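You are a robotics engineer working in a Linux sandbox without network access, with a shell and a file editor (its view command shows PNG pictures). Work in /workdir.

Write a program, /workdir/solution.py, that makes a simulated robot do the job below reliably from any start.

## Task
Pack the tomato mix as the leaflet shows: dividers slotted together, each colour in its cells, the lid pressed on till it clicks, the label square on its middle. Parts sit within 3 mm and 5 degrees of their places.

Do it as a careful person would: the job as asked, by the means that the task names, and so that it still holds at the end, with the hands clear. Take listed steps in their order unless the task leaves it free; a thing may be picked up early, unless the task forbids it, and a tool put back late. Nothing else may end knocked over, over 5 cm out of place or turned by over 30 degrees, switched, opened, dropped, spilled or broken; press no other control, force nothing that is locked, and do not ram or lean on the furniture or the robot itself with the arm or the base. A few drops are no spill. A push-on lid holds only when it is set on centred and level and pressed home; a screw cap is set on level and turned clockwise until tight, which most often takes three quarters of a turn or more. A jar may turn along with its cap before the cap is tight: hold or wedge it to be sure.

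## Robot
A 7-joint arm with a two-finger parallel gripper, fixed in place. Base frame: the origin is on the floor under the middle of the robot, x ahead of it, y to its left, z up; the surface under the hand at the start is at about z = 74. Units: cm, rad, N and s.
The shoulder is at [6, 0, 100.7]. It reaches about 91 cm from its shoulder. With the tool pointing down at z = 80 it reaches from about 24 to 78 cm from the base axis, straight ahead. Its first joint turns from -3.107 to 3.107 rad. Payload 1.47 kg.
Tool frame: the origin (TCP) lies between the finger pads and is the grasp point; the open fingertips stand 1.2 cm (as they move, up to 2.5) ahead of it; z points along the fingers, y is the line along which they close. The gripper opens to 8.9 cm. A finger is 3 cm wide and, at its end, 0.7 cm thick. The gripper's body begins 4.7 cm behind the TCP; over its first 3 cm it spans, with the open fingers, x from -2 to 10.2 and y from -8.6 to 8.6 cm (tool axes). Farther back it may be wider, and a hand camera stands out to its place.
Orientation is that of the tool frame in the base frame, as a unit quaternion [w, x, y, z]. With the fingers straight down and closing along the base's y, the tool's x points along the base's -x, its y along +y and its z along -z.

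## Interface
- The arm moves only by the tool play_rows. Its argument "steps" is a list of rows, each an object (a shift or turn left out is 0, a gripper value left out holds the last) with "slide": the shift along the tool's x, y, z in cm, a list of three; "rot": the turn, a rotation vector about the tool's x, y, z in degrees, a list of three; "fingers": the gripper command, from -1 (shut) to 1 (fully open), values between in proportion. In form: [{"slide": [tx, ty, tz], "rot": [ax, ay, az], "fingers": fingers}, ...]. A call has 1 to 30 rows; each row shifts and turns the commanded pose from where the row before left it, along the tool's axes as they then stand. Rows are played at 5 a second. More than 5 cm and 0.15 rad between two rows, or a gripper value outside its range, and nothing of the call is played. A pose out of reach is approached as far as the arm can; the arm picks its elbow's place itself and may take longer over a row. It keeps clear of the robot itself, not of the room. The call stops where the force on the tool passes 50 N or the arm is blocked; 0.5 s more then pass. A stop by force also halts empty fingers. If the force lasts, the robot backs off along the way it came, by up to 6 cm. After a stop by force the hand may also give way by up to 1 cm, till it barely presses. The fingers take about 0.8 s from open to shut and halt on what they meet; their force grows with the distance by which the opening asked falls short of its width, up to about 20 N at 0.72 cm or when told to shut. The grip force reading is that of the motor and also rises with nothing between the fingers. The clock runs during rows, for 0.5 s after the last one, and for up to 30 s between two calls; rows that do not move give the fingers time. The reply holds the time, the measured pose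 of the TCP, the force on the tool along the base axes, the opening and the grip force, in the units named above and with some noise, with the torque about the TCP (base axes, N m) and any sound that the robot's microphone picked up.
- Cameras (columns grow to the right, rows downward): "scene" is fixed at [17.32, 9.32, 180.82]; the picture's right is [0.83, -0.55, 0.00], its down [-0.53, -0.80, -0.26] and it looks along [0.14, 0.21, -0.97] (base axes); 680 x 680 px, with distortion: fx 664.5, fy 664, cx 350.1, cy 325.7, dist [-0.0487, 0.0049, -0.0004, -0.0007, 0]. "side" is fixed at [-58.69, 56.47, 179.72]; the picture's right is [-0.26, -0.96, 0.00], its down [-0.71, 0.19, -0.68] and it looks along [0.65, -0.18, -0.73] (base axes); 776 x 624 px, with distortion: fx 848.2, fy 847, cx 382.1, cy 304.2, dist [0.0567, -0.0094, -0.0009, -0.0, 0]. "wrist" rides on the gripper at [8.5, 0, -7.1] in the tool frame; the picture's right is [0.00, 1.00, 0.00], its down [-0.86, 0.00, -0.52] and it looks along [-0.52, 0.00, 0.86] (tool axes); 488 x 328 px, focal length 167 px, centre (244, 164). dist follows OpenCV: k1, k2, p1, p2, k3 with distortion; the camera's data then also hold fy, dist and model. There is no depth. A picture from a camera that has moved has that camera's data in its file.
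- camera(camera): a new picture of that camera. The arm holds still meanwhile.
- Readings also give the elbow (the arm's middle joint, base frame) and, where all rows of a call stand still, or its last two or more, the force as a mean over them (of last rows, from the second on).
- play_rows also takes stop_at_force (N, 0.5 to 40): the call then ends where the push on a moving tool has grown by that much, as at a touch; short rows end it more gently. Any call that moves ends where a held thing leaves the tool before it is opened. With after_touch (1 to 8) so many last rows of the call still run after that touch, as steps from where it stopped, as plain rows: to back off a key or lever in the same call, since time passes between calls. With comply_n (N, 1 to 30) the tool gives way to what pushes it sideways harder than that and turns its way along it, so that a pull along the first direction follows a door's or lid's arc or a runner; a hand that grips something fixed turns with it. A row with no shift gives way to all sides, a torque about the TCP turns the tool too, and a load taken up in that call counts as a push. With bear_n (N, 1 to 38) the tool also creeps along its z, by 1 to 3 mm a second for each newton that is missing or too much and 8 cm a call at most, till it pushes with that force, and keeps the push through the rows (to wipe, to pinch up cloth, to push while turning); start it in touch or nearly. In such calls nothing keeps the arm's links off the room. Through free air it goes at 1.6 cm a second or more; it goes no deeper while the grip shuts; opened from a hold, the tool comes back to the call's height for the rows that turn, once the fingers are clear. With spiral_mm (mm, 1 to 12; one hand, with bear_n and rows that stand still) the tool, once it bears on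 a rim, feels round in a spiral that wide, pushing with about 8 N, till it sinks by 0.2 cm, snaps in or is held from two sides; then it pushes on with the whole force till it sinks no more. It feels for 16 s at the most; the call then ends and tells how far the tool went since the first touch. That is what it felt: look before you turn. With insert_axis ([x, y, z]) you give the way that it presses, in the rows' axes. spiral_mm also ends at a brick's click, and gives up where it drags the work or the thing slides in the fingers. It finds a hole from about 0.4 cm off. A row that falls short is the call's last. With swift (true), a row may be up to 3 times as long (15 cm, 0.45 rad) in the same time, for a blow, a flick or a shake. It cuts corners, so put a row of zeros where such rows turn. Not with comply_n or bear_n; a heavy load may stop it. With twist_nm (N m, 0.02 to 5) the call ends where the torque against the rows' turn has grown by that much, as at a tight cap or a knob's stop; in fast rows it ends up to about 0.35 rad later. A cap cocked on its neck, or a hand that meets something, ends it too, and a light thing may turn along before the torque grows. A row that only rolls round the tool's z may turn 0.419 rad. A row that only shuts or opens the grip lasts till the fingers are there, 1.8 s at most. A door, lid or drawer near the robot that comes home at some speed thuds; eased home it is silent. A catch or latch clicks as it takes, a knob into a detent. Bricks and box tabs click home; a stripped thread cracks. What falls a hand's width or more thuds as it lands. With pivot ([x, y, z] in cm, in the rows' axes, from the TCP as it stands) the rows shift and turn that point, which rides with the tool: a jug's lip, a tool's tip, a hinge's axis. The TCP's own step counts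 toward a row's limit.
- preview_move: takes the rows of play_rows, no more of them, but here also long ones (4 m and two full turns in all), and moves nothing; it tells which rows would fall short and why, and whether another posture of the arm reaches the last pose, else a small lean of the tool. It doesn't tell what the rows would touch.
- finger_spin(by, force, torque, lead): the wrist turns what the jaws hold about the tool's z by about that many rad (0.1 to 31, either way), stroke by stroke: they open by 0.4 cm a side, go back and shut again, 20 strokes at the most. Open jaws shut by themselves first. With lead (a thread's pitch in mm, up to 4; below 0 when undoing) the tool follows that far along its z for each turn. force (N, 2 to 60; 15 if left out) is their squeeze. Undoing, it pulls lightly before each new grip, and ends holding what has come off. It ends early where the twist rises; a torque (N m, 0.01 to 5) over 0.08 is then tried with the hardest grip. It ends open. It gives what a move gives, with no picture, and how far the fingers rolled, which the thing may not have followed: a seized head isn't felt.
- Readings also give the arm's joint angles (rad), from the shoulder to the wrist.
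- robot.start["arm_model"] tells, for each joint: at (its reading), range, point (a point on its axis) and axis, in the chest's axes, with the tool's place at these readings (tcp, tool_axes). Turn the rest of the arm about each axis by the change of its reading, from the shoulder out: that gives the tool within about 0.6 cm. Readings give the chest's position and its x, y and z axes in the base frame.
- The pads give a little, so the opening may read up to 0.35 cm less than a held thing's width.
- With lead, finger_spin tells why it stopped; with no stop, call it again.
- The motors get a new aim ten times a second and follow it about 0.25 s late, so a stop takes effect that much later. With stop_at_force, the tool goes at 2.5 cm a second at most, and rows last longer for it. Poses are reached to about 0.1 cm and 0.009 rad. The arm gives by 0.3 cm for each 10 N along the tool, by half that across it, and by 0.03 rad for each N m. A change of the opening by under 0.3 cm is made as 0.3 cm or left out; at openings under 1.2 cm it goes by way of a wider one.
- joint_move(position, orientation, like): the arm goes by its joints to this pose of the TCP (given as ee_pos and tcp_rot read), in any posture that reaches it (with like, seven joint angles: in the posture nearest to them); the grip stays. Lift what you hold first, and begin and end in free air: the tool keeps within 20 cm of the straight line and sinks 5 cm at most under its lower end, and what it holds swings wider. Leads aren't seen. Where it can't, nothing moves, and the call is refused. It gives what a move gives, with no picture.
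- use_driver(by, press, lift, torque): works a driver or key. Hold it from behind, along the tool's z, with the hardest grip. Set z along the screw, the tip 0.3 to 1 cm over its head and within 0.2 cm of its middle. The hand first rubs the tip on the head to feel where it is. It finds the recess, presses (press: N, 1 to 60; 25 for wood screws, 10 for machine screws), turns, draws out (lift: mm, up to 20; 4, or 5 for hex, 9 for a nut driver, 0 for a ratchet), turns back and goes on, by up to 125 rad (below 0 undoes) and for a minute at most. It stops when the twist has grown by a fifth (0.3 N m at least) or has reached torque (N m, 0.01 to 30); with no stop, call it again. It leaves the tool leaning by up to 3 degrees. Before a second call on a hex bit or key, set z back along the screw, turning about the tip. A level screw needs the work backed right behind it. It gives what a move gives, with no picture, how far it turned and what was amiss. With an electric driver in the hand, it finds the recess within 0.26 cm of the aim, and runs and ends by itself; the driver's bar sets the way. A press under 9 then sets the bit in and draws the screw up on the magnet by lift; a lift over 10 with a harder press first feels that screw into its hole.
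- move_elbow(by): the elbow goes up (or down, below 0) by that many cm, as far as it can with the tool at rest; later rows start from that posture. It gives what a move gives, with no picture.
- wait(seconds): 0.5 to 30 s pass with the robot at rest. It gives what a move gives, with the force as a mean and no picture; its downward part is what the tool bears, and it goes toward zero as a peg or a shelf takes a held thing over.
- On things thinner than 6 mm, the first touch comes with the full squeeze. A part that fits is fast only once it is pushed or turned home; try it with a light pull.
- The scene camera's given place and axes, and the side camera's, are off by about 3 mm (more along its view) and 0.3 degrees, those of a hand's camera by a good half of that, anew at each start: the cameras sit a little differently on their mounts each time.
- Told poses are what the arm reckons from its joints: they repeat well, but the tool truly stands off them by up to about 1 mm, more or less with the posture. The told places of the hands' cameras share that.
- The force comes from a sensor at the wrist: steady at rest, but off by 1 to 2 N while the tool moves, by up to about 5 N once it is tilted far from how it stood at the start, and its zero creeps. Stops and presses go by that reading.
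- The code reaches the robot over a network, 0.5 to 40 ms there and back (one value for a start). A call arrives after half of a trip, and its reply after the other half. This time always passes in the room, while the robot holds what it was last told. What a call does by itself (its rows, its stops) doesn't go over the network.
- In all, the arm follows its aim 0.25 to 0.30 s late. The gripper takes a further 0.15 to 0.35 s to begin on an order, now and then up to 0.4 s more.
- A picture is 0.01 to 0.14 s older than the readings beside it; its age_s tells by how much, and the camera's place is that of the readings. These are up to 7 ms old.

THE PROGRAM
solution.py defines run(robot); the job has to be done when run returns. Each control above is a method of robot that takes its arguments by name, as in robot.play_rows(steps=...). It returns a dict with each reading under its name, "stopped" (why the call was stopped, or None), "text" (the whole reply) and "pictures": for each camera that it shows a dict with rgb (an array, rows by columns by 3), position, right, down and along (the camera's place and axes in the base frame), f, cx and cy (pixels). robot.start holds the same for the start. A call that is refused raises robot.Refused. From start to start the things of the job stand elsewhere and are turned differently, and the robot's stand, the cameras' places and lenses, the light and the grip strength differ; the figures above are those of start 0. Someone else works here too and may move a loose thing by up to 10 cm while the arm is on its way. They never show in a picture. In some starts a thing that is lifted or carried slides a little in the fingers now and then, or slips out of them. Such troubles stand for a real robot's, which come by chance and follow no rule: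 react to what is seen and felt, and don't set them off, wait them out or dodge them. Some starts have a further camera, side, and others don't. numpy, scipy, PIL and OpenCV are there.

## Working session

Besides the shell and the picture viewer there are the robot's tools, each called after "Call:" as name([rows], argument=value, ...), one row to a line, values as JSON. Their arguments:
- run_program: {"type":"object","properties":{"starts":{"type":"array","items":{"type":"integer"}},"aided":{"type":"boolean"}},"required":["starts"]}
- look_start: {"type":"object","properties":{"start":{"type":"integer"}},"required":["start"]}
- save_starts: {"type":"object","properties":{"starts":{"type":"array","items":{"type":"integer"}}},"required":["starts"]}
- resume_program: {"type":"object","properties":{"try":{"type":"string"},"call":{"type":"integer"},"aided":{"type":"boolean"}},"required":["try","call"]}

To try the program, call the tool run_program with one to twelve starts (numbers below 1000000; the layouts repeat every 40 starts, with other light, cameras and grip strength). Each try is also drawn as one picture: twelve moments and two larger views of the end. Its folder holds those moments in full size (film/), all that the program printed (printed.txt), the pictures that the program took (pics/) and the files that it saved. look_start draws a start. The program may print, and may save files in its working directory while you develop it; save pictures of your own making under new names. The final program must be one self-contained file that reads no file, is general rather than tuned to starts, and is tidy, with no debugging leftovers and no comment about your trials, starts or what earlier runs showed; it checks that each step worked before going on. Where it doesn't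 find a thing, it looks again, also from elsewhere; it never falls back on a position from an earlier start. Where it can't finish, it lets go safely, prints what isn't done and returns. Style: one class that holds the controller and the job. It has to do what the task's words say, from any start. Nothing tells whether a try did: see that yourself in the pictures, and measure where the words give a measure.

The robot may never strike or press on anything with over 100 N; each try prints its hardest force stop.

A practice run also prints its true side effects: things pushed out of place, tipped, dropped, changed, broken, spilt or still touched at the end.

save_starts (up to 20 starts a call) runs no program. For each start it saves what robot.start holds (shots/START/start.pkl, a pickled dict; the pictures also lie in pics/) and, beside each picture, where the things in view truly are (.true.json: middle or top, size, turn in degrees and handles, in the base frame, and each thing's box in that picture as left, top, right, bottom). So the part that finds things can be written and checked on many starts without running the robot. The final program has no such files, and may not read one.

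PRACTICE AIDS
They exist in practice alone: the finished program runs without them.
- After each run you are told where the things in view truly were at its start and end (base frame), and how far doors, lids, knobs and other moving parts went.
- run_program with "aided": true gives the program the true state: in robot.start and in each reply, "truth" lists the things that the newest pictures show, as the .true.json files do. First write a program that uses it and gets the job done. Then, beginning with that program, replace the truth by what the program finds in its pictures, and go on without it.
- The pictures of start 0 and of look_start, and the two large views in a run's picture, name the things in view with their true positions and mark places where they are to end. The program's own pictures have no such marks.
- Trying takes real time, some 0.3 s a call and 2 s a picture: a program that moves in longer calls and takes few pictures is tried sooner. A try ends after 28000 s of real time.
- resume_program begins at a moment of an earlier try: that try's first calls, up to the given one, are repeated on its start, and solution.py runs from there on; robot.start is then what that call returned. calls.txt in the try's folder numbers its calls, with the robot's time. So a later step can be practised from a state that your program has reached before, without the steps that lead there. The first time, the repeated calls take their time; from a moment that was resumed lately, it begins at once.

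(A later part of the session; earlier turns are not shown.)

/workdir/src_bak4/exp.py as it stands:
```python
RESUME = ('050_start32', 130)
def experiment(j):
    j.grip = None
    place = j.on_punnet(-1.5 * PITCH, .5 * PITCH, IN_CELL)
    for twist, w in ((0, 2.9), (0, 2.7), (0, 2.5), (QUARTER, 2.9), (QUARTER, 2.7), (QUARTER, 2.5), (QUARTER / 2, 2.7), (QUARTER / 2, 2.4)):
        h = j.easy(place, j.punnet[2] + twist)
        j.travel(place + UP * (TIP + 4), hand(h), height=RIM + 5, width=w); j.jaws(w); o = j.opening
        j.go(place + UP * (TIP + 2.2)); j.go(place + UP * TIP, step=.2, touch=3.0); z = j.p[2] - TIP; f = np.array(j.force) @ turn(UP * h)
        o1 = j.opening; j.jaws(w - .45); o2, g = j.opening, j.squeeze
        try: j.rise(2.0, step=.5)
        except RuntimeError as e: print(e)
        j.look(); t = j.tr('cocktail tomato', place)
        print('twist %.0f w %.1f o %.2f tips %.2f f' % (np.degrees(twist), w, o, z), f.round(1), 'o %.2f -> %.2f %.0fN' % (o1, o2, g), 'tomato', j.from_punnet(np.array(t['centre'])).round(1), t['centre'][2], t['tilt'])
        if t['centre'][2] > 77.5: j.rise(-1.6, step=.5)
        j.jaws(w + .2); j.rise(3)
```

```bash
cd /workdir; ls; wc -l src/*.py; cat mk.sh; cat out.sh o2.sh o3.sh; cat src/exp.py
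```

```text
__pycache__
base.py
data
ed.py
explore.py
geo.py
iktest.py
kin.py
last.sh
lastl.sh
mk.sh
o2.sh
o3.sh
off.py
out.sh
pics
runs
shots
show.py
sl.py
solution.py
src
src_bak1
src_bak2
src_bak3
src_bak4
start0
t1.py
t10.py
t11.py
t12.py
t13.py
t14.py
t15.py
t16.py
t17.py
t18.py
t19.py
t2.py
t3.py
t4.py
t5.py
t6.py
t7.py
t8.py
t9.py
t_card.py
t_edge.py
t_held.py
t_lid.py
tab.py
tile.py
tr.py
v
   106 src/a_head.py
   265 src/b_motion.py
   508 src/c_eyes.py
   225 src/collect.py
   725 src/d_job.py
    75 src/drop.py
    83 src/e_dev.py
     4 src/e_run.py
     1 src/exp.py
   124 src/motion0.py
  2116 total
cd /workdir; cat src/a_head.py src/b_motion.py src/c_eyes.py src/d_job.py src/e_${1:-dev}.py > solution.py; [ "${1:-dev}" = dev ] && cat src/drop.py src/exp.py >> solution.py; python3 -m py_compile solution.py; wc -l solution.py
for d in $(ls -d /workdir/runs/${1:-$(ls /workdir/runs | tail -1 | cut -c1-3)}*); do echo "## $(basename $d)"; grep -v '^ *$' $d/printed.txt | python3 -c "
import sys,re
s=sys.stdin.read()
s=re.sub(r' z76.6 y[-0-9]* t[0-9]*| z76.5 y0 t0| tilt 0|   heard snap call \d+','',s)
def small(m): return '' if max(abs(float(x)) for x in m.group(1).split())<0.21 else m.group(0)
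s=re.sub(r' +held corr [-.\d]+ err \[([-. \d]+)\]',small,s)
s=re.sub(r'(?:  =>)? \(([-.\d]+ [-.\d]+)\)',small,s)
s=re.sub(r' T(77\.9\d|78\.0\d|78\.9\d|79\.0\d)','.',s); s=re.sub(r' ([4-9]|1[01])N','+',s)
s=re.sub(r'(?<=[.+])\n',' ',s); s=re.sub(r' +',' ',s); s=re.sub(r'\nt ([\d.]+) calls (\d+).*',r' t\1',s); s=re.sub(r'Not done: ([^,]*),.*',r'NOT DONE \1',s)
print(s.replace('The tomato mix is packed.','OK').strip()[:1500])"; done
for d in $(ls -d /workdir/runs/${1:-$(ls /workdir/runs | tail -1 | cut -c1-3)}*); do echo "## $(basename $d)"; grep -v '^ *$' $d/printed.txt | sed -E 's/array\(//g; s/\]\)/]/g; s/np.float64//g; s/ +/ /g; s/MISHAP at call ([0-9]+) log ([0-9]+).*/@\1/; s/held corr [-.0-9]+ err/held/; s/, / /g' | tr -d "'" | tr '\n' ' ' | sed -E 's/(long divider|short divider [123]|[a-z]+ tomato in row [12]|lid): DROP/\n&/g' | cut -c1-${2:-900}; echo; done
for d in /workdir/runs/${1:-$(ls /workdir/runs | tail -1 | cut -c1-3)}*; do echo "## $(basename $d)"; grep -v '^ *$' $d/printed.txt | grep -oE "(long divider|short divider [123]|[a-z]+ tomato in row [12]|lid|label|letting go): .*|found .*|MISHAP at call [0-9]+ log [0-9]+|Not done.{20}|packed|Traceback.*|Error.*|=> label.*" | sed -E 's/array\(//g; s/\]\)/]/g; s/ +/ /g; s/MISHAP at call ([0-9]+) log.*/@\1/; s/, / /g; s/err.*\] /t/' | tr -d "'" | tr '\n' ' ' | sed -E 's/(long divider|short divider [123]|lid): DROP/\n&/g'; echo; done
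RESUME = ("", 0)
```

```bash
cd /workdir; cat src/a_head.py src/b_motion.py
```

```text
"""Packs the tomato mix: dividers, tomatoes, lid and label. Units: cm, rad, N."""
from functools import partial
from itertools import product
from types import SimpleNamespace

import cv2
import numpy as np
from scipy.optimize import minimize
from scipy.spatial.transform import Rotation

UP = np.array([0.0, 0.0, 1.0])
LEVEL = np.eye(3)
QUARTER = np.pi / 2

# The robot.
OPEN = 8.9                   # widest opening of the jaws
TIP = 2.48                   # from the TCP to the ends of the shut fingers
TIP_HALF = 1.2               # half the width of a fingertip
MAST = np.array([-10.3, 17.0])
SCOOP = np.radians(40)       # dip of the fingers when they get under a flat divider
LEANS = np.radians([0, 5, 10, 15, 20, 30, 40, 50])

# Heights of the table and of what stands on it.
TABLE = 74.0
RIM = TABLE + 4.6            # the punnet's rim
RACKED = TABLE + 3.6         # top edge of a divider in the rack
SEATED = TABLE + 4.0         # top edge of a divider in the punnet
IN_TRAY = TABLE + 2.0        # middle of a tomato in the tray
IN_CELL = TABLE + 2.6        # middle of a tomato in its cell
CLOSED = TABLE + 6.0         # top of the lid once it has clicked
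DISPENSED = TABLE + 7.05     # the label on its dispenser
CLEAR = TABLE + 12.0         # the TCP travels at least this high

# Sizes of the parts.
PUNNET = (19.8, 10.0, 4.0)
LID = (20.5, 10.8, 2.1)
SKIRT = 0.35                 # height of the lid's outer wall
BOSS = 5.2                   # width of the lid's raised middle
LONG, SHORT, DIVIDER_HEIGHT = 19.0, 9.3, 3.0
BITE = {LONG: 1.5, SHORT: 1.0}   # how deep the fingers take a divider
PITCH = 4.8                  # from cell to cell
RACK_PITCH = 4.0             # from slot to slot
STAND = 12.5                 # so far before the punnet's middle the table is bare
TOMATO = 1.7                 # radius
LABEL = 6.0                  # length
HINGE = 0.7                  # from the label's middle to where its held part bends
DOTS = 1.12                  # from the label's middle to its row of dots
LEAFLET = (42.0, 13.5, 26.5)  # width, and how far back and up it reaches from its foot

# The leaflet's plan as the robot sees it, from left to right: first the front row, then the back row.
PLAN = (('red', 'yellow', 'green', 'orange'), ('green', 'orange', 'red', 'yellow'))


def unit(heading):
    return np.array([np.cos(heading), np.sin(heading), 0.0])


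def heading_of(vector):
    return np.arctan2(vector[1], vector[0])


def wrap(angle, period=2 * np.pi):
    return (angle + period / 2) % period - period / 2


def turn(vector):
    return cv2.Rodrigues(np.asarray(vector, float))[0]


def turn_of(matrix):
    return Rotation.from_matrix(matrix).as_rotvec()


def at_height(point, z):
    return np.array([point[0], point[1], z], float)


def apart(a, b):
    """The level distance between two points."""
    return np.hypot(a[0] - b[0], a[1] - b[1])


def corners(xs, ys, zs):
    return np.array(list(product(xs, ys, zs)), float)


def hand(heading, lean=(0.0, 0.0)):
    """Tool axes: fingers down, camera toward heading, then tipped toward the level vector lean."""
    x = unit(heading)
    return turn([lean[1], -lean[0], 0]) @ np.column_stack([x, np.cross(-UP, x), -UP])


def unhand(R):
    """The heading and lean from which hand() makes these tool axes."""
    level = np.hypot(R[0, 2], R[1, 2])
    lean = R[:2, 2] * np.arctan2(level, -R[2, 2]) / max(level, 1e-9)
    return heading_of(turn([-lean[1], lean[0], 0]) @ R[:, 0]), lean


def sideways(heading, pitch):
    """Tool axes: fingers toward heading and dipped by pitch, one above the other."""
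    return hand(heading + QUARTER, unit(heading) * (QUARTER - pitch))


class Packer:
    """The controller and the job. A step that goes wrong raises RuntimeError and is tried again."""

    def __init__(self, robot):
        self.robot = robot
        start = robot.start
        self.sounds = ''
        self.random = np.random.default_rng(0)
        self.read(start)
        self.aim = (self.p, self.R)

        model, chest = start['arm_model'], np.array(start['chest position'])
        self.rest = np.array(model['at'])
        self.limits = np.array(model['range']) + [0.1, -0.1]
        self.joint_points = np.array(model['point']) + chest
        self.joint_axes = np.array(model['axis']) / np.linalg.norm(model['axis'], axis=1)[:, None]
        self.rest_pose = (np.array(model['tcp']) + chest,
                          Rotation.from_matrix(np.transpose(model['tool_axes'])).as_matrix())
        self.shoulder = self.joint_points[1]

        wrist, scene = start['pictures']['wrist'], start['pictures']['scene']
        self.mount = self.R.T @ (wrist['position'] - self.p)
        self.mount_axes = np.array([wrist['right'], wrist['down'], wrist['along']]) @ self.R
        self.mount_error = np.zeros(6)
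        eye, sight = np.array(scene['position']), np.array(scene['along'])
        self.centre = eye + sight * (TABLE - eye[2]) / sight[2]
        self.gains = {}          # each camera's white balance
        self.overview = None     # the last picture of the whole table
        self.punnet = None       # (x, y, heading) of the punnet's rim
        self.leaflet = None      # the middle and heading of its foot
        self.grip = None         # the tool's pose in the frame of the held part
        self.taken_at = None     # the tool's pose when it took that part
        self.tries = 0           # how often the step in work has gone wrong
        self.trail = []          # where the part in work was seen or left the fingers, latest last
        self.slot = None         # place and heading of the last divider taken from the rack
        self.seated = []         # length and place of each divider in the punnet
        self.label = None        # how the label sits in the fingers
        self.lid_rest = None     # the lid's place and heading while it rests loose on the punnet

    # ---------------------------------------------------------------- the arm's geometry

    def forward(self, q):
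        """The tool's place and axes, and the joints' points and axes, at joint angles q."""
        R, t, points, axes = np.eye(3), np.zeros(3), [], []
        for point, axis, angle in zip(self.joint_points, self.joint_axes, q - self.rest):
            points.append(R @ point + t)
            axes.append(R @ axis)
            step = turn(axis * angle)
            t, R = t + R @ (point - step @ point), R @ step
        return R @ self.rest_pose[0] + t, R @ self.rest_pose[1], np.array(points), np.array(axes)

    def inverse(self, p, R, seed=None):
        """Joint angles near seed (elbow up if left out) that reach the pose, or None."""
        if seed is None:
            seed = [self.azimuth(p), 0.3, 0, 1.5, 0, 1.2, wrap(self.azimuth(p) - unhand(R)[0])]
        q = np.array(seed, float)
        for k in range(80):
            now, axes_now, points, axes = self.forward(q)
            miss = np.r_[(p - now) / 30, cv2.Rodrigues(R @ axes_now.T)[0].ravel()]
            jacobian = np.vstack([np.cross(axes, now - points).T / 30, axes.T])
            solver = jacobian.T @ np.linalg.inv(jacobian @ jacobian.T + 1e-3 * np.eye(6))
            change = solver @ miss
            if k < 50:
                change += (np.eye(7) - solver @ jacobian)[:, 2] * (seed[2] - q[2]) / 2
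            size = np.abs(change).max()
            q = np.clip(q + change * 0.3 / max(size, 0.3), *self.limits.T)
            if size < 1e-4:
                break
        return q if np.linalg.norm(miss) < 2e-3 else None

    def azimuth(self, point):
        return heading_of(point - self.shoulder)

    def easy(self, point, heading):
        """Of heading and its opposite, the one that twists the wrist less at point."""
        return self.azimuth(point) + wrap(heading - self.azimuth(point), np.pi)

    def reaches(self, p, R, margin=0.8):
        return self.inverse(p + margin * unit(self.azimuth(p)), R) is not None

    def clears_leaflet(self, p, R):
        if self.leaflet is None:
            return True
        body = np.r_[corners((0, 5, 10.2), (-2.5, 2.5), (-4.7,)), corners((-2, 2), (-8.6, 8.6), (-4.7,))]
        foot, heading = self.leaflet
        (right, back, up), (width, depth, height) = ((p + body @ R.T - foot) @ turn(UP * heading)).T, LEAFLET
        return np.all((np.abs(right) > width / 2 + 1.5) | (back < up * depth / height - 1))

    def pointing_at(self, point, back, heading):
        """The most upright pose in reach that has point on the tool's axis, back cm ahead of the TCP."""
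        for lean in LEANS:
            R = hand(heading, unit(self.azimuth(point)) * lean)
            p = point - R[:, 2] * back
            if self.clears_leaflet(p, R) and self.reaches(p + UP * 4, R):
                return p, R
        raise RuntimeError('it is out of reach')

    def in_plane(self, point, back, heading, pivot):
        """As pointing_at, but the tool leans within the upright plane of that heading. Where that is not
        enough, the plane tips about its line at height pivot. Gives the pose, and the pose before tipping."""
        axis, middle = -unit(heading) * np.sign(wrap(heading - self.azimuth(point))), at_height(point, pivot)
        for tip, lean in sorted(product(LEANS[:4], LEANS), key=lambda pair: 5 * pair[0] + pair[1]):
            R, tipping = hand(heading, unit(heading) * lean), turn(axis * tip)
            p = point - R[:, 2] * back
            pose = middle + tipping @ (p - middle), tipping @ R
            if self.reaches(pose[0] + UP * 4, pose[1]):
                return pose, (p, R)
        raise RuntimeError('it is out of reach')

    @staticmethod
    def tip(width):
        """How far the fingertips stand ahead of the TCP at an opening."""
        return np.interp(width, [3.6, 4.5, 5.3, 6.7, OPEN], [TIP, 2.37, 2.28, 1.97, 1.28])

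    # ---------------------------------------------------------------- moving

    def read(self, reply):
        """Keeps a reply's readings and tells whether its move ended at a touch."""
        self.p = np.array(reply['ee_pos'], float)
        self.R = Rotation.from_quat(np.roll(reply['tcp_rot'], -1)).as_matrix()
        self.q = np.array(reply['joint angles'])
        self.opening = reply['opening']
        self.sounds += str(reply.get('heard') or '')
        stopped = reply.get('stopped')
        if not stopped or 'changed by as much' in stopped:
            return bool(stopped)
        self.aim = (self.p, self.R)
        if 'left the tool' in stopped:
            self.grip = self.label = None
            self.trail.append(self.p)
            raise RuntimeError('it slipped out of the fingers')
        raise RuntimeError(f'the arm stopped: {stopped}')

    def line(self, start, end, step):
        """Poses from start to end, a row apart. Wide turns go the way that spares the wrist."""
        (p0, R0), (p1, R1) = start, end
        twist = turn_of(R0.T @ R1)
        if np.linalg.norm(twist) < 1.0:
            n = int(max(np.linalg.norm(p1 - p0) / step, np.linalg.norm(twist) / min(0.14, step / 10))) + 1
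            return [(p0 + (p1 - p0) * t, R0 @ turn(twist * t)) for t in np.arange(1, n + 1) / n]
        (h0, lean0), (h1, lean1) = unhand(R0), unhand(R1)
        a0 = self.azimuth(p0)
        a1 = a0 + wrap(self.azimuth(p1) - a0)
        h0, h1 = a0 + wrap(h0 - a0), a1 + wrap(h1 - a1)
        n = int(max(np.linalg.norm(p1 - p0) / step, np.hypot(h1 - h0, apart(lean1, lean0)) / 0.13)) + 1
        return [(p0 + (p1 - p0) * t, hand(h0 + (h1 - h0) * t, lean0 + (lean1 - lean0) * t))
                for t in np.arange(1, n + 1) / n]

    def go(self, *way, step=4.0, width=None, touch=None):
        """Moves through points or poses, step cm a row at most.
        With touch (N), tells whether a contact ended the move."""
        poses = [self.aim]
        for goal in way:
            poses += self.line(poses[-1], goal if isinstance(goal, tuple) else (goal, poses[-1][1]), step)
        rows = [{'slide': (Ra.T @ (pb - pa)).tolist(), 'rot': np.degrees(turn_of(Ra.T @ Rb)).tolist()}
                for (pa, Ra), (pb, Rb) in zip(poses, poses[1:])]
        if width is not None:
            rows[0]['fingers'] = self.fingers(width)
        guard = {'stop_at_force': touch} if touch else {}
        for k in range(0, len(rows), 30):
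            if self.read(self.robot.play_rows(steps=rows[k:k + 30], **guard)):
                start, course = poses[0][0], poses[-1][0] - poses[0][0]
                self.aim = (start + course * ((self.p - start) @ course) / (course @ course), poses[-1][1])
                return True
        self.aim = poses[-1]
        if not touch and np.linalg.norm(self.p - self.aim[0]) > 1.5:
            self.aim = (self.p, self.R)
            raise RuntimeError('the arm fell short of its aim')
        return False

    def rise(self, by, **how):
        self.go(self.aim[0] + UP * by, **how)

    def lower(self, z, force=4.0, step=0.2):
        """Lowers the TCP to z, or till it is stopped twice at one height; tells whether it was."""
        last = np.inf
        for _ in range(8):
            if self.aim[0][2] < z + 0.05 or not self.go(at_height(self.aim[0], z), step=step, touch=force):
                return False
            if last - self.p[2] < 0.12:
                break
            last = self.p[2]
        return True

    def travel(self, p, R, height=CLEAR, **how):
        """Up, across at no less than height, and down to the pose."""
        way = [at_height(self.aim[0], height)] if self.aim[0][2] < height - 0.1 else []
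        if p[2] < height - 0.1:
            way.append((at_height(p, height), R))
        self.go(*way, (p, R), **how)

    def swing(self, p, R, q=None):
        """Goes to a pose by the joints, well above everything on the table."""
        if self.aim[0][2] < CLEAR + 4:
            self.go(at_height(self.aim[0], CLEAR + 4.5) - 2 * unit(self.azimuth(self.aim[0])))
        q = self.inverse(p, R) if q is None else q
        if q is None:
            raise RuntimeError('it is out of reach')
        self.by_joints(p, R, q)

    def by_joints(self, p, R, q, splits=3):
        """A move that the robot refuses in one piece is made in two halves."""
        quaternion = np.roll(Rotation.from_matrix(R).as_quat(), 1)
        try:
            self.read(self.robot.joint_move(position=p.tolist(), orientation=quaternion.tolist(), like=q.tolist()))
        except self.robot.Refused:
            if not splits:
                raise
            posture = (self.q + q) / 2
            midway, axes = self.forward(posture)[:2]
            self.by_joints(at_height(midway, max(midway[2], CLEAR + 4)), axes, posture, splits - 1)
            self.by_joints(p, R, q, splits - 1)
        self.aim = (p, R)

    @staticmethod
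    def fingers(width):
        return float(np.clip(2 * width / OPEN - 1, -1, 1))

    def jaws(self, width):
        self.read(self.robot.play_rows(steps=[{'fingers': self.fingers(width)}]))
        return self.opening

    # ---------------------------------------------------------------- holding a part

    def hold(self, place, heading, pose=None):
        """Notes that the held part is at place with that heading, with the tool at pose or where it is now."""
        (p, R), back = pose or self.aim, turn(-UP * heading)
        self.grip = (back @ (p - place), back @ R)

    def held(self):
        """The held part's place and heading."""
        spin = self.aim[1] @ self.grip[1].T
        return self.aim[0] - spin @ self.grip[0], heading_of(spin[:, 0])

    def carrying(self, place, heading):
        """The tool's pose that puts the held part at place with that heading."""
        spin = turn(UP * heading)
        return place + spin @ self.grip[0], spin @ self.grip[1]

    def pinch(self, p, R, width, squeeze, holds):
        """Comes down on a part with the jaws at width and closes them to squeeze.
        They must then read an opening within the range holds."""
        self.go((p + UP * 3.5, R), width=width)
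        self.jaws(width)
        if self.lower(p[2], step=0.5) and self.p[2] > p[2] + 0.4:
            raise RuntimeError('the fingers met something on the way down')
        if not holds[0] < self.jaws(squeeze) < holds[1]:
            self.jaws(width)
            raise RuntimeError('the fingers missed it')
        self.taken_at = (p, R, width)

    def release(self, width):
        self.grip = None
        self.trail.append(self.p)
        self.jaws(width)

    def let_go(self):
        """Sets what is held back where it was taken, and raises the hand. A label stays in the fingers."""
        if self.grip is not None:
            p, R, width = self.taken_at
            self.travel(p + UP * 4, R, step=2.0)
            self.lower(p[2], step=0.4)
            self.release(width)
        self.go(at_height(self.aim[0], max(self.aim[0][2], CLEAR)))
        if self.label is None:
            self.jaws(OPEN)
        self.swing(*self.lookout())
```

```bash
cd /workdir; cat src/c_eyes.py
```

```text
    # ---------------------------------------------------------------- pictures

    def prepare(self, shot, camera, width):
        """A picture in units of the table's brightness, with its corrected camera."""
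        origin = np.array(shot['position'], float)
        axes = np.array([shot['right'], shot['down'], shot['along']], float)
        pic = SimpleNamespace(
            rgb=shot['rgb'].astype(np.float32), origin=origin, axes=axes,
            focal=np.array([shot['f'], shot.get('fy', shot['f'])]),
            middle=np.array([shot['cx'], shot['cy']]), dist=shot.get('dist'),
            free=np.ones(shot['rgb'].shape[:2], np.uint8))
        if camera == 'wrist':
            pic.R = axes.T @ self.mount_axes
            pic.p = origin - pic.R @ self.mount
            pic.origin = origin + pic.R @ self.mount_error[:3]
            pic.axes = axes @ pic.R @ turn(-self.mount_error[3:]) @ pic.R.T
            self.mask_fingers(pic, width)
        if camera not in self.gains:
            self.gains[camera] = self.table_colour(pic)
        pic.rgb /= self.gains[camera]
        return pic

    def blank(self, pic, vertices):
        """Takes a convex body out of the picture's plain view."""
        cv2.fillConvexPoly(pic.free, cv2.convexHull(np.int32(np.round(self.project(pic, vertices)))), 0)

    def mask_fingers(self, pic, width):
        tip, half = self.tip(width), width / 2
        parts = [corners((-1.3, 1.3), (half - 0.1, half + 0.8), (tip - 2.2, tip + 0.1)),
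                 corners((-1.5, 1.5), (half - 0.1, half + 1.4), (tip - 4.6, tip - 1.9)),
                 np.r_[corners((-1.9, 1.9), (half - 0.1, half + 1.9), (tip - 3.9,)),
                       corners((-1.9, 1.9), (0.4, half + 5.5), (-5.5,))]]
        for part, side in product(parts, (1, -1)):
            self.blank(pic, pic.p + (part * [1, side, 1]) @ pic.R.T)
        pic.free[int(self.project(pic, pic.p + pic.R @ [3.0, 0, -4.7])[0, 1]):] = 0

    def table_colour(self, pic):
        """The bare table, which is a slightly bluish grey, sets the white balance."""
        rgb, seen = self.ortho(pic, at_height(self.centre, TABLE), 0.0, (30, 30), 0.5)
        pixels = rgb[seen]
        level = pixels.mean(1)
        low, high = np.percentile(level, (15, 45))
        return np.float32(np.median(pixels[(level >= low) & (level <= high)], 0) / [0.95, 1.0, 1.04])

    @staticmethod
    def project(pic, points):
        local = (np.reshape(points, (-1, 3)) - pic.origin) @ pic.axes.T
        xy = local[:, :2] / np.maximum(local[:, 2:], 0.1)
        if pic.dist is not None:
            k1, k2, p1, p2, k3 = pic.dist
            x, y = np.clip(xy, -1.5, 1.5).T
            rr = x * x + y * y
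            radial = 1 + rr * (k1 + rr * (k2 + rr * k3))
            xy = np.column_stack([x * radial + 2 * p1 * x * y + p2 * (rr + 2 * x * x),
                                  y * radial + 2 * p2 * x * y + p1 * (rr + 2 * y * y)])
        return xy * pic.focal + pic.middle

    @staticmethod
    def sample(pic, uv):
        """Colours at a grid of pixel places, and which of them are in plain view."""
        uv = np.float32(uv)
        return (cv2.remap(pic.rgb, uv, None, cv2.INTER_LINEAR, borderMode=cv2.BORDER_REPLICATE),
                cv2.remap(pic.free, uv, None, cv2.INTER_NEAREST) > 0)

    def lookup(self, pic, layer, points):
        """What a layer of the picture holds at a grid of points."""
        return cv2.remap(layer, np.float32(self.project(pic, points).reshape(len(points), -1, 2)), None,
                         cv2.INTER_LINEAR)

    def ortho(self, pic, centre, heading, half, res):
        """The level plane round centre as seen from above; its columns run along heading."""
        u, v = (np.arange(-round(h / res), round(h / res) + 1) * res for h in half)
        points = centre + u[None, :, None] * unit(heading) + v[:, None, None] * unit(heading + QUARTER)
        return self.sample(pic, self.project(pic, points).reshape(len(v), len(u), 2))

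    def sweep(self, pic, centre, radius, margin, res, headings, features, score):
        """The best (score, place, heading) of a pattern within radius of centre."""
        layers = np.float32(features(*self.ortho(pic, centre, 0.0, (radius + margin,) * 2, res)))
        n = len(layers) // 2
        rows, cols = np.mgrid[-n:n + 1, -n:n + 1]
        outside = np.hypot(rows, cols) * res > radius
        best = (-np.inf, centre, 0.0)
        for heading in headings:
            matrix = cv2.getRotationMatrix2D((n, n), np.degrees(heading), 1)
            turned = cv2.warpAffine(layers, matrix, (2 * n + 1,) * 2)

            def box(layer, du, dv, u=0.0, v=0.0):
                size = tuple(2 * int(d / res / 2) + 1 for d in (du, dv))
                return np.roll(cv2.blur(layer, size), (-round(v / res), -round(u / res)), (0, 1))

            scores = score(turned, box)
            scores[outside] = -np.inf
            i, j = np.unravel_index(np.argmax(scores), scores.shape)
            if scores[i, j] > best[0]:
                shift = (j - n) * unit(heading) + (i - n) * unit(heading + QUARTER)
                best = (scores[i, j], centre + shift * res, heading)
        return best

    def fit_outline(self, pics, shape, x, spread, channel, contrast, use=None):
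        """Fits the outline of the convex body shape(x, pic) to the edges at which channel rises
        toward its inside. Returns x and the share of the outline that was found."""
        start = x = np.array(x, float)
        spread = np.array(spread, float)
        share = 0.0
        for reach in (6, 3, 2):
            marks = [self.edge_marks(pic, shape(x, pic), channel, reach, use) for pic in pics]
            weight = np.concatenate([np.clip(m.strength / contrast, 0, 1) ** 2 for m in marks])
            if len(weight) < 8:
                return x, 0.0

            def misses(x):
                return np.concatenate([
                    np.sum((self.project(pic, m.mix @ shape(x, pic)) - m.found) * m.normal, 1)
                    for pic, m in zip(pics, marks)])

            for scale in (reach / 2, reach / 3, reach / 4, reach / 4):
                miss = misses(x)
                slope = np.column_stack([(misses(x + d) - miss) / 0.01 for d in np.diag(spread * 0.01)])
                w = weight / (1 + (miss / scale) ** 2) ** 2
                step = np.linalg.solve(slope.T @ (slope * w[:, None]) + np.eye(len(x)),
                                       slope.T @ (w * miss) + (x - start) / spread)
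                x = x - step * spread
            share = np.mean((np.abs(misses(x)) < 1.0) & (weight > 0.25))
        return x, share

    def edge_marks(self, pic, vertices, channel, reach, use):
        """Points along a convex body's outline, each with the nearest edge across it."""
        uv = self.project(pic, vertices)
        hull = cv2.convexHull(np.float32(uv), returnPoints=False).ravel()
        mix, normal = [np.zeros((0, len(uv)))], [np.zeros((0, 2))]
        for a, b in zip(hull, np.roll(hull, -1)):
            along = uv[b] - uv[a]
            length = np.linalg.norm(along)
            if length < 1 or (use is not None and not (use[a] and use[b])):
                continue
            count = int(np.clip(length / 3, 1, 80))
            t = (np.arange(count) + 0.5) / count
            mix.append(np.outer(1 - t, np.eye(len(uv))[a]) + np.outer(t, np.eye(len(uv))[b]))
            across = np.array([-along[1], along[0]]) / length
            normal.append(np.tile(across * np.sign(across @ (uv.mean(0) - uv[a])), (count, 1)))
        mix, normal = np.concatenate(mix), np.concatenate(normal)
        if not len(mix):
            return SimpleNamespace(mix=mix, normal=normal, found=normal, strength=np.zeros(0))
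        steps = np.arange(-reach - 1.5, reach + 1.6, 0.5)
        points = self.project(pic, mix @ vertices)
        grid = points[:, None] + normal[:, None] * steps[:, None]
        views = [self.sample(pic, grid + k * normal[:, None, ::-1] * [1, -1]) for k in (-1, 0, 1)]
        profile = channel(np.mean([rgb for rgb, _ in views], 0))
        rise, steps = profile[:, 4:] - profile[:, :-4], steps[2:-2]
        k = 1 + np.argmax((rise * np.exp(-0.5 * (steps / reach) ** 2))[:, 1:-1], 1)
        before, peak, after = (rise[np.arange(len(k)), k + d] for d in (-1, 0, 1))
        fine = np.clip((after - before) / np.maximum(2 * (2 * peak - before - after), 1e-6), -1, 1)
        found = points + normal * (steps[k] + 0.5 * fine)[:, None]
        seen = views[1][1].all(1)
        return SimpleNamespace(mix=mix[seen], normal=normal[seen], found=found[seen], strength=peak[seen])

    def fit_pose(self, merit, places, tilts, spread):
        """The place and axes with the best merit(places, axes): a random search that narrows. It begins at
        places, at any heading, rolled and pitched by up to tilts."""
        turns = Rotation.from_euler('xyz', self.random.uniform(-1, 1, (len(places), 3)) * [*tilts, QUARTER])
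        for scale in np.geomspace(1, 0.03, 24):
            parents = np.resize(np.argsort(-merit(places, turns.as_matrix()))[:60], 1200)
            change = scale * self.random.normal(size=(1200, 6)) * self.random.uniform(size=(1200, 1)) * spread
            change[:60] = 0
            places = places[parents] + turns[parents].apply(change[:, :3])
            turns = turns[parents] * Rotation.from_rotvec(change[:, 3:])
        return places[0], turns[0].as_matrix()

    # ---------------------------------------------------------------- finding the parts

    @staticmethod
    def blue(rgb):
        return rgb[..., 2] - rgb[..., 0]

    @staticmethod
    def tint(rgb):
        """Red against blue whatever the shade: above 0 for card, below 0 for the punnet."""
        return (rgb[..., 0] - rgb[..., 2]) / (rgb[..., 0] + rgb[..., 2] + 0.1)

    @staticmethod
    def placed(vertices, x, z):
        return vertices @ turn(UP * x[2]).T + [x[0], x[1], z]

    def spot_punnet(self, pic, near, radius):
        def features(rgb, seen):
            return np.dstack([(self.tint(rgb) < -0.2) & seen, (rgb.min(2) > 1.3) & seen])

        def score(layers, box):
            blue, white = cv2.split(layers)
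            ring = (box(white, 24, 14) * 336 - box(white, 20, 10) * 200) / 136
            return 2 * box(blue, 20, 10) - box(blue, 24, 14) * 1.68 + 0.5 * box(blue, 18, 8) + 0.5 * ring

        value, place, heading = self.sweep(pic, at_height(near, RIM - 1.5), radius, 13, 0.4,
                                           np.radians(np.arange(0, 180, 5)), features, score)
        return (at_height(place, RIM), heading) if value > 0.8 else None

    def fit_punnet(self, pics, guess, calibrate=False):
        """The rim's (x, y, heading); with calibrate also the wrist camera's error on its mount."""
        body = corners((-PUNNET[0] / 2, PUNNET[0] / 2), (-PUNNET[1] / 2, PUNNET[1] / 2), (0, -PUNNET[2]))

        def shape(x, pic):
            vertices = self.placed(body, x, RIM)
            if calibrate:
                local = (vertices - pic.origin) @ pic.R - x[3:6]
                vertices = pic.origin + local @ turn(x[6:]) @ pic.R.T
            return vertices

        extra = ([0.17] * 3 + [0.003] * 3) * calibrate
        return self.fit_outline(pics, shape, [*guess] + [0] * len(extra), [1, 1, 0.1] + extra,
                                self.blue, 0.3, body[:, 2] == 0)

    def spot_leaflet(self, pic):
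        """The middle and heading of the leaflet's white foot, from which it leans back."""
        width = LEAFLET[0]

        def score(white, box):
            beside = sum(box(white, 2, 3, u=k * (width / 2 + 2), v=1.5) for k in (-1, 1))
            return box(white, width, 3, v=1.5) - box(white, width, 2, v=-1.5) - 0.2 * beside

        value, foot, heading = self.sweep(
            pic, self.on_punnet(0, 23, TABLE), 15, 25, 0.5, self.punnet[2] + np.radians(np.arange(-30, 31, 2)),
            lambda rgb, seen: (rgb.min(2) > 1.5) & seen, score)
        return (foot, heading) if value > 0.3 else None

    def spot_divider(self, pic, near, radius, length, z, headings=None):
        """Place and heading of the bright top edge of a divider of that length at height z."""
        def features(rgb, seen):
            card = (rgb[..., 1] > 0.55 * rgb[..., 0]) & (self.tint(rgb) < 0.45)
            return np.clip(-self.blue(rgb), 0, 0.6) * np.where(card, 1, 0.3) * seen

        def score(warm, box):
            thirds = [box(warm, length / 3, 0.3, u=k * length / 3) for k in (-1, 0, 1)]
            flanks = np.maximum(box(warm, length, 0.5, v=1.6), box(warm, length, 0.5, v=-1.6))
            beside = (box(warm, length, 0.2, v=0.6) + box(warm, length, 0.2, v=-0.6)) / 2
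            beyond = sum(box(warm, 2, 0.3, u=k * (length / 2 + 1.2)) for k in (-1, 1))
            return (np.mean(thirds, 0) + np.min(thirds, 0)) / 2 - 0.6 * (flanks + beyond) - 0.3 * beside

        if headings is None:
            headings = np.radians(np.arange(0, 180, 2.5 if length == LONG else 4))
        value, place, heading = self.sweep(pic, at_height(near, z), radius, length / 2 + 2.5,
                                           0.15 if radius < 15 else 0.2, headings, features, score)
        return (place, heading) if value > 0.12 else None

    def fit_divider(self, pic, place, heading, length):
        """The exact middle and heading of a divider's top edge, seen from straight above it."""
        res = 0.04
        for half in (0.6, 0.35):
            rgb, seen = self.ortho(pic, place, heading, (length / 2 + 1.2, half), res)
            warm = np.clip(-self.blue(rgb), 0, None)
            v, u = ((np.arange(n) - n // 2) * res for n in warm.shape)
            ridge = np.clip(warm - 0.5 * warm.max(0), 0, None) + 1e-6
            good = (np.abs(u) < length / 2 - 0.6) & seen[np.abs(v) < 0.2].all(0) & (warm.max(0) > 0.25)
            if good.sum() * res < 0.7 * length:
                return None
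            slope, offset = np.polyfit(u[good], (v @ ridge / ridge.sum(0))[good], 1)
            place, heading = place + offset * unit(heading + QUARTER), heading + slope
        way = unit(heading) * np.sign(unit(heading) @ pic.R[:, 0])
        end = self.card_end(pic, place, way, length / 2, 1.2)
        return None if end is None else (place + way * (end - length / 2), heading)

    def card_end(self, pic, start, way, expected, reach):
        """How far from start along way the line of a divider ends in the picture."""
        s = expected + np.arange(-reach - 0.5, reach + 0.5, 0.02)
        side = np.cross(way, UP)
        points = start + s[None, :, None] * way + np.linspace(-0.25, 0.25, 11)[:, None, None] * side
        rgb, seen = self.sample(pic, self.project(pic, points).reshape(11, -1, 2))
        tint = np.clip(self.tint(cv2.blur(rgb, (1, 3))).max(0), 0, 0.25)
        drop = np.convolve(tint, np.r_[-np.ones(12), np.ones(12)] / 12, 'same')
        drop[:25] = drop[-25:] = 0
        k = int(np.argmax(drop))
        if drop[k] < 0.08 or not seen[5, k - 10:k + 10].all():
            return None
        near = np.clip(drop[k - 12:k + 13] - 0.6 * drop[k], 0, None)
        return float(s[k - 12:k + 13] @ near / near.sum()) - 0.04

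    def card_cover(self, pics, middles, axes, length):
        """For dividers with these middles and axes (along, across, up): how well each covers what shows
        as card, with none round it, and how large it looks. Its pictures need their card layer."""
        half = np.array([length, 0, DIVIDER_HEIGHT]) / 2
        inner = corners(np.linspace(-0.98, 0.98, 12), (0,), (-0.85, -0.3, 0.3, 0.85)) * half
        outer = np.r_[corners(np.linspace(-1, 1, 6), (0,), (-1.3, 1.3)) * half,
                      corners((-half[0] - 0.4, half[0] + 0.4), (0,), (-1, 0, 1))]
        points = middles[:, None] + np.r_[inner, outer] @ axes.transpose(0, 2, 1)
        cover, size = 0.0, 0.0
        for pic in pics:
            card = self.lookup(pic, pic.card, points)
            sight = middles - pic.origin
            area = np.abs(np.sum(sight * axes[..., 1], 1)) / np.linalg.norm(sight, axis=1) ** 3
            cover += area * (card[:, :len(inner)].mean(1) - 0.7 * np.maximum(card[:, len(inner):], 0).mean(1))
            size += area
        return cover, size

    def mark_card(self, pics):
        """Adds a layer to the pictures: 1 for card, below 0 for anything else, 0 out of plain view."""
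        for pic in pics:
            tint = self.tint(cv2.GaussianBlur(pic.rgb, (0, 0), 0.6))
            pic.card = np.float32(np.clip(np.minimum(tint - 0.1, 0.55 - tint) / 0.05, -0.7, 1) * pic.free)

    def fit_card(self, pics, near, length):
        """The middle and axes of a divider that lies anyhow near a point, or None."""
        def merit(middles, axes):
            cover, size = self.card_cover(pics, middles, axes, length)
            lowest = middles[:, 2] - np.abs(axes[:, 2]) @ [length / 2, 0.1, DIVIDER_HEIGHT / 2]
            return cover - size * np.maximum(TABLE - 0.1 - lowest, 0)

        middles = at_height(near, TABLE) + self.random.uniform((-14, -14, 0), (14, 14, 7), (200, 1000, 3))
        card = np.sum([self.lookup(pic, pic.card, middles) for pic in pics], 0)
        middles = np.resize(middles.reshape(-1, 3)[np.argsort(-card.ravel())[:600]], (12000, 3))
        middle, axes = self.fit_pose(merit, middles, (QUARTER, 0.6), [2, 0.7, 0.7, 0.5, 2 / length, 2 / length])
        cover, size = self.card_cover(pics, middle[None], axes[None], length)
        return (middle, axes) if cover > 0.4 * size else None

    def top_edge_up(self, pics, middle, axes, length):
        """Turns a divider's axes so that the last points to its top edge, which its slots tell:
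        the long one is slotted from the top, the short ones from the bottom."""
        slots = (-PITCH, 0, PITCH) if length == LONG else (0,)
        gaps = np.zeros(2)
        for pic, slot in product(pics, slots):
            points = middle + corners(slot + np.linspace(-0.8, 0.8, 33), (0,), (-1, -0.6, 0.6, 1)) @ axes.T
            rgb, seen = self.sample(pic, self.project(pic, points).reshape(33, 4, 2))
            tint = self.tint(rgb).reshape(33, 2, 2).mean(2)
            if seen.all():
                gaps += np.clip(np.minimum(tint[:6].mean(0), tint[-6:].mean(0)) - tint[6:-6].min(0), 0, None)
        return axes if (gaps[1] > gaps[0]) == (length == LONG) else axes * [1, -1, -1]

    @staticmethod
    def colour_of(rgb):
        hue = (rgb[..., 1] - rgb[..., 2]) / np.maximum(rgb[..., 0] - rgb[..., 2], 0.05)
        return np.array(['red', 'orange', 'yellow', 'green'])[np.digitize(hue, (0.16, 0.58, 1.12))]

    def colour_at(self, pic, place):
        return self.colour_of(np.median(self.ortho(pic, place, 0.0, (0.6, 0.6), 0.3)[0], (0, 1)))

    @staticmethod
    def vivid(rgb):
        top = rgb[..., :2].max(-1)
        return top - rgb[..., 2] > np.maximum(0.45 * top, 0.4)

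    def locate_tomatoes(self, pics, near, colour):
        """The middles of the tomatoes of one colour, each at the height at which the pictures agree on it."""
        res, heights = 0.15, np.arange(TABLE + 1.5, RIM + 2.6, 0.15)
        disc = np.float32(np.hypot(*np.mgrid[-14:15, -14:15]) * res < 2.1)
        votes = []
        for z in heights:
            views = [self.ortho(pic, at_height(near, z), 0.0, (15, 15), res) for pic in pics]
            agreed = np.all([self.vivid(rgb) & (self.colour_of(rgb) == colour) | ~seen for rgb, seen in views], 0)
            agreed &= np.sum([seen for _, seen in views], 0) >= 2
            votes.append(cv2.filter2D(np.float32(agreed), -1, disc * res ** 2))
        votes = np.array(votes)
        z, y, x = np.meshgrid(heights, *[np.arange(-100, 101) * res] * 2, indexing='ij')
        found = []
        while votes.max() > 5.0:
            k = np.unravel_index(np.argmax(votes), votes.shape)
            close = np.hypot(x - x[k], y - y[k]) < 2.8
            peak = close & (votes > 0.93 * votes[k])
            found.append(at_height(near, 0) + [x[peak].mean(), y[peak].mean(), z[peak].mean()])
            votes[close] = 0
        return found

    def spot_tomatoes(self, pic, near, radius, z):
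        """(place, colour) of each round, vivid thing of a tomato's size."""
        res = 0.15
        rgb, seen = self.ortho(pic, at_height(near, z), 0.0, (radius + 3,) * 2, res)
        vivid = np.uint8(self.vivid(rgb) & seen)
        outlines = cv2.findContours(vivid, cv2.RETR_EXTERNAL, cv2.CHAIN_APPROX_SIMPLE)[0]
        depth = cv2.distanceTransform(cv2.drawContours(vivid.copy(), outlines, -1, 1, -1), cv2.DIST_L2, 5) * res
        rows, cols = (np.mgrid[:len(rgb), :len(rgb)] - len(rgb) // 2) * res
        found = []
        while depth.max() > 1.2:
            k = np.unravel_index(np.argmax(cv2.blur(depth, (5, 5))), depth.shape)
            distance = np.hypot(rows - rows[k], cols - cols[k])
            core = (depth > depth[k] - 0.5) & (distance < 2)
            if depth[k] < 2.1 and vivid[(distance > 2.5) & (distance < 3)].mean() < 0.4:
                place = at_height(near, z) + [cols[core].mean(), rows[core].mean(), 0]
                found.append((place, self.colour_of(np.median(rgb[(distance < 1.1) & (vivid > 0)], 0))))
            depth[distance < max(2.4, depth[k] + 1)] = 0
        return found

    def fit_tomato(self, pic, place, axes=None):
        """A tomato's exact middle: in a level plane, or along the given pair of directions."""
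        axes = np.eye(3)[:2] if axes is None else np.array(axes)
        angles = np.arange(36) * np.pi / 18

        def shape(x, pic):
            middle = place + x[:2] @ axes
            sight = middle - pic.origin
            a = np.cross(sight, pic.axes[0])
            b = np.cross(sight, a)
            ring = np.outer(np.cos(angles), a / np.linalg.norm(a)) + np.outer(np.sin(angles), b / np.linalg.norm(b))
            return middle + ring * x[2] / np.sqrt(1 - x[2] ** 2 / (sight @ sight))

        def vivid(rgb):
            top = rgb[..., :2].max(-1)
            return (top - rgb[..., 2]) / (top + 0.6)

        x, share = self.fit_outline([pic], shape, [0, 0, TOMATO], [1, 1, 0.1], vivid, 0.12)
        return place + x[:2] @ axes if share > 0.5 else None

    def spot_lid(self, pic, near, radius, z, headings):
        """The clear lid shows as a rectangle a little brighter than the table round it."""
        def features(rgb, seen):
            level = np.log(np.clip(cv2.GaussianBlur(rgb.mean(2), (0, 0), 0.7), 0.3, 1.9))
            plain = seen & (np.abs(self.tint(cv2.blur(rgb, (3, 3)))) < 0.11)
            return np.dstack([level, plain, plain & (np.abs(level) < 0.35)])

        def score(layers, box):
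            level, plain, table = cv2.split(layers)
            sides = []
            for axis, sign in product((0, 1), (1, -1)):
                def moved(layer, cm):
                    return np.roll(layer, -sign * round(cm / res), 1 - axis)
                step = np.clip(moved(level, -0.45) - moved(level, 0.45), -0.1, 0.15) / 0.15
                step *= moved(table, 0.9) * moved(plain, -0.6)
                size = (0.3, LID[1]) if axis == 0 else (LID[0], 0.3)
                sides.append(moved(box(step, *size), LID[axis] / 2))
            inside = box(np.float32(level > 0.55), 13, 5)
            return (np.mean(sides, 0) + np.sort(sides, 0)[:2].mean(0)) / 2 - 0.5 * inside

        res = 0.25
        value, place, heading = self.sweep(pic, at_height(near, z + 0.4), radius, 13, res, headings, features, score)
        return (at_height(place, z), heading) if value > 0.45 else None

    def fit_lid(self, pic, place, heading):
        """The exact middle of the lid's lower edge, which is level, and its heading."""
        body = corners((-LID[0] / 2, LID[0] / 2), (-LID[1] / 2, LID[1] / 2), (0, SKIRT))
        x, share = self.fit_outline(
            [pic], lambda x, _: self.placed(body, x, place[2]), [*place[:2], heading], [1, 1, 0.1],
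            lambda rgb: np.log(np.clip(rgb.mean(-1), 0.3, 1.45)), 0.1)
        return (at_height(x, place[2]), x[2]) if share > 0.6 else None

    def lid_merit(self, pics, squeeze=1.0):
        """A function that tells how well lids at places and with axes match the thin, bright lines in the pictures.
        In the jaws the lid narrows to the share squeeze of its width."""
        def ring(inset, z):
            half = (np.array(LID[:2]) / 2 - inset) * [1, squeeze]
            return np.r_[corners(np.linspace(-0.9, 0.9, 8) * half[0], (-half[1], half[1]), (z,)),
                         corners((-half[0], half[0]), np.linspace(-0.8, 0.8, 6) * half[1], (z,))]

        def merit(places, axes):
            points = places[:, None] + wire @ axes.transpose(0, 2, 1)
            shown = sum(self.lookup(pic, line, points).mean(1) for pic, line in zip(pics, lines)) / len(pics)
            return shown - 0.05 * np.maximum(TABLE - points[..., 2].min(1), 0)

        wire, lines = np.r_[ring(0.1, SKIRT / 2), ring((LID[1] - BOSS) / 2, LID[2])], []
        for pic in pics:
            level = np.log(np.maximum(cv2.GaussianBlur(pic.rgb.min(2), (0, 0), 0.7), 0.3))
            thin = cv2.morphologyEx(level, cv2.MORPH_TOPHAT, np.ones((5, 5), np.uint8)) > 0.1
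            thin &= (np.abs(self.tint(cv2.blur(pic.rgb, (3, 3)))) < 0.15) & (pic.free > 0)
            lines.append(1 / (1 + cv2.distanceTransform(np.uint8(~thin), cv2.DIST_L2, 3) / 3))
        return merit

    def fit_fallen_lid(self, pics, near):
        """The middle of the lower edge and the axes of a lid that lies or leans anyhow near a point, or None."""
        merit = self.lid_merit(pics)
        places = at_height(near, TABLE) + self.random.uniform((-8, -8, 0), (8, 8, 5), (16000, 3))
        place, axes = self.fit_pose(merit, places, (0.6, 0.4), [2, 2, 1.5, 0.3, 0.2, 0.2])
        return (place, axes) if merit(place[None], axes[None]) > 0.65 else None

    @staticmethod
    def label_print(res):
        """The label's dotted blue band and the white next to it, with the band's middle at v = 0."""
        v, u = np.mgrid[-round(1.0 / res):round(1.0 / res) + 1, -round(2.9 / res):round(2.9 / res) + 1] * res
        rgb = np.zeros(u.shape + (3,), np.float32) + np.float32([0.7, 1.1, 1.7])
        rgb[v > 0.82] = 2.6
        dots = (2.5, 0.6, 0.6), (2.8, 2.3, 0.6), (2.8, 1.4, 0.6), (1.6, 2.2, 0.7)
        for k, colour in enumerate(dots):
            rgb[np.hypot(u - 1.32 * (k - 1.5), v) < 0.55] = colour
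        return cv2.GaussianBlur(rgb, (0, 0), max(0.08 / res, 0.6))

    def spot_label(self, pic, near, radius, z, headings):
        """The label's middle and the heading of its long side, by the row of coloured dots."""
        res = 0.2
        pattern = self.label_print(res)

        def score(rgb, _):
            rows, cols = (n // 2 for n in pattern.shape[:2])
            return np.pad(cv2.matchTemplate(rgb, pattern, cv2.TM_CCOEFF_NORMED), ((rows,), (cols,)))

        value, dots, heading = self.sweep(pic, at_height(near, z), radius + 1.2, 3.5, res, headings,
                                          lambda rgb, seen: rgb * seen[..., None], score)
        return (dots + DOTS * unit(heading + QUARTER), heading) if value > 0.6 else None

    def fit_bent_label(self, pic):
        """How far to the right of and behind its place the label's far strip lies on the lid, or None."""
        strip = corners((-LABEL / 2, LABEL / 2), (HINGE, 3 * HINGE), (0.03,))
        x, share = self.fit_outline([pic], lambda x, _: self.placed(strip + [*x, 0], self.punnet, CLOSED),
                                    [0, 0], [0.5, 0.3], lambda rgb: rgb.min(-1), 0.3, [1, 1, 0, 1])
        return x if share > 0.6 else None

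    def fit_label(self, pic, place, heading):
        """The label's exact middle and heading: where its print matches the picture best."""
        res = 0.05
        pattern = self.label_print(res)
        half = [(n // 2) * res for n in pattern.shape[1::-1]]

        def misfit(x):
            angle = heading + x[2] / 3
            rgb, seen = self.ortho(pic, place + [x[0], x[1], 0] - DOTS * unit(angle + QUARTER), angle, half, res)
            if seen.mean() < 0.3:
                return 1.0
            a, b = (c[seen] - c[seen].mean(0) for c in (rgb, pattern))
            return -np.sum(a * b) / np.sqrt(np.sum(a * a) * np.sum(b * b) + 1e-9)

        simplex = np.r_[np.zeros((1, 3)), 0.12 * np.eye(3)]
        best = minimize(misfit, np.zeros(3), method='Nelder-Mead',
                        options={'initial_simplex': simplex, 'xatol': 0.004, 'fatol': 1e-4})
        return (place + [best.x[0], best.x[1], 0], heading + best.x[2] / 3) if best.fun < -0.75 else None
```

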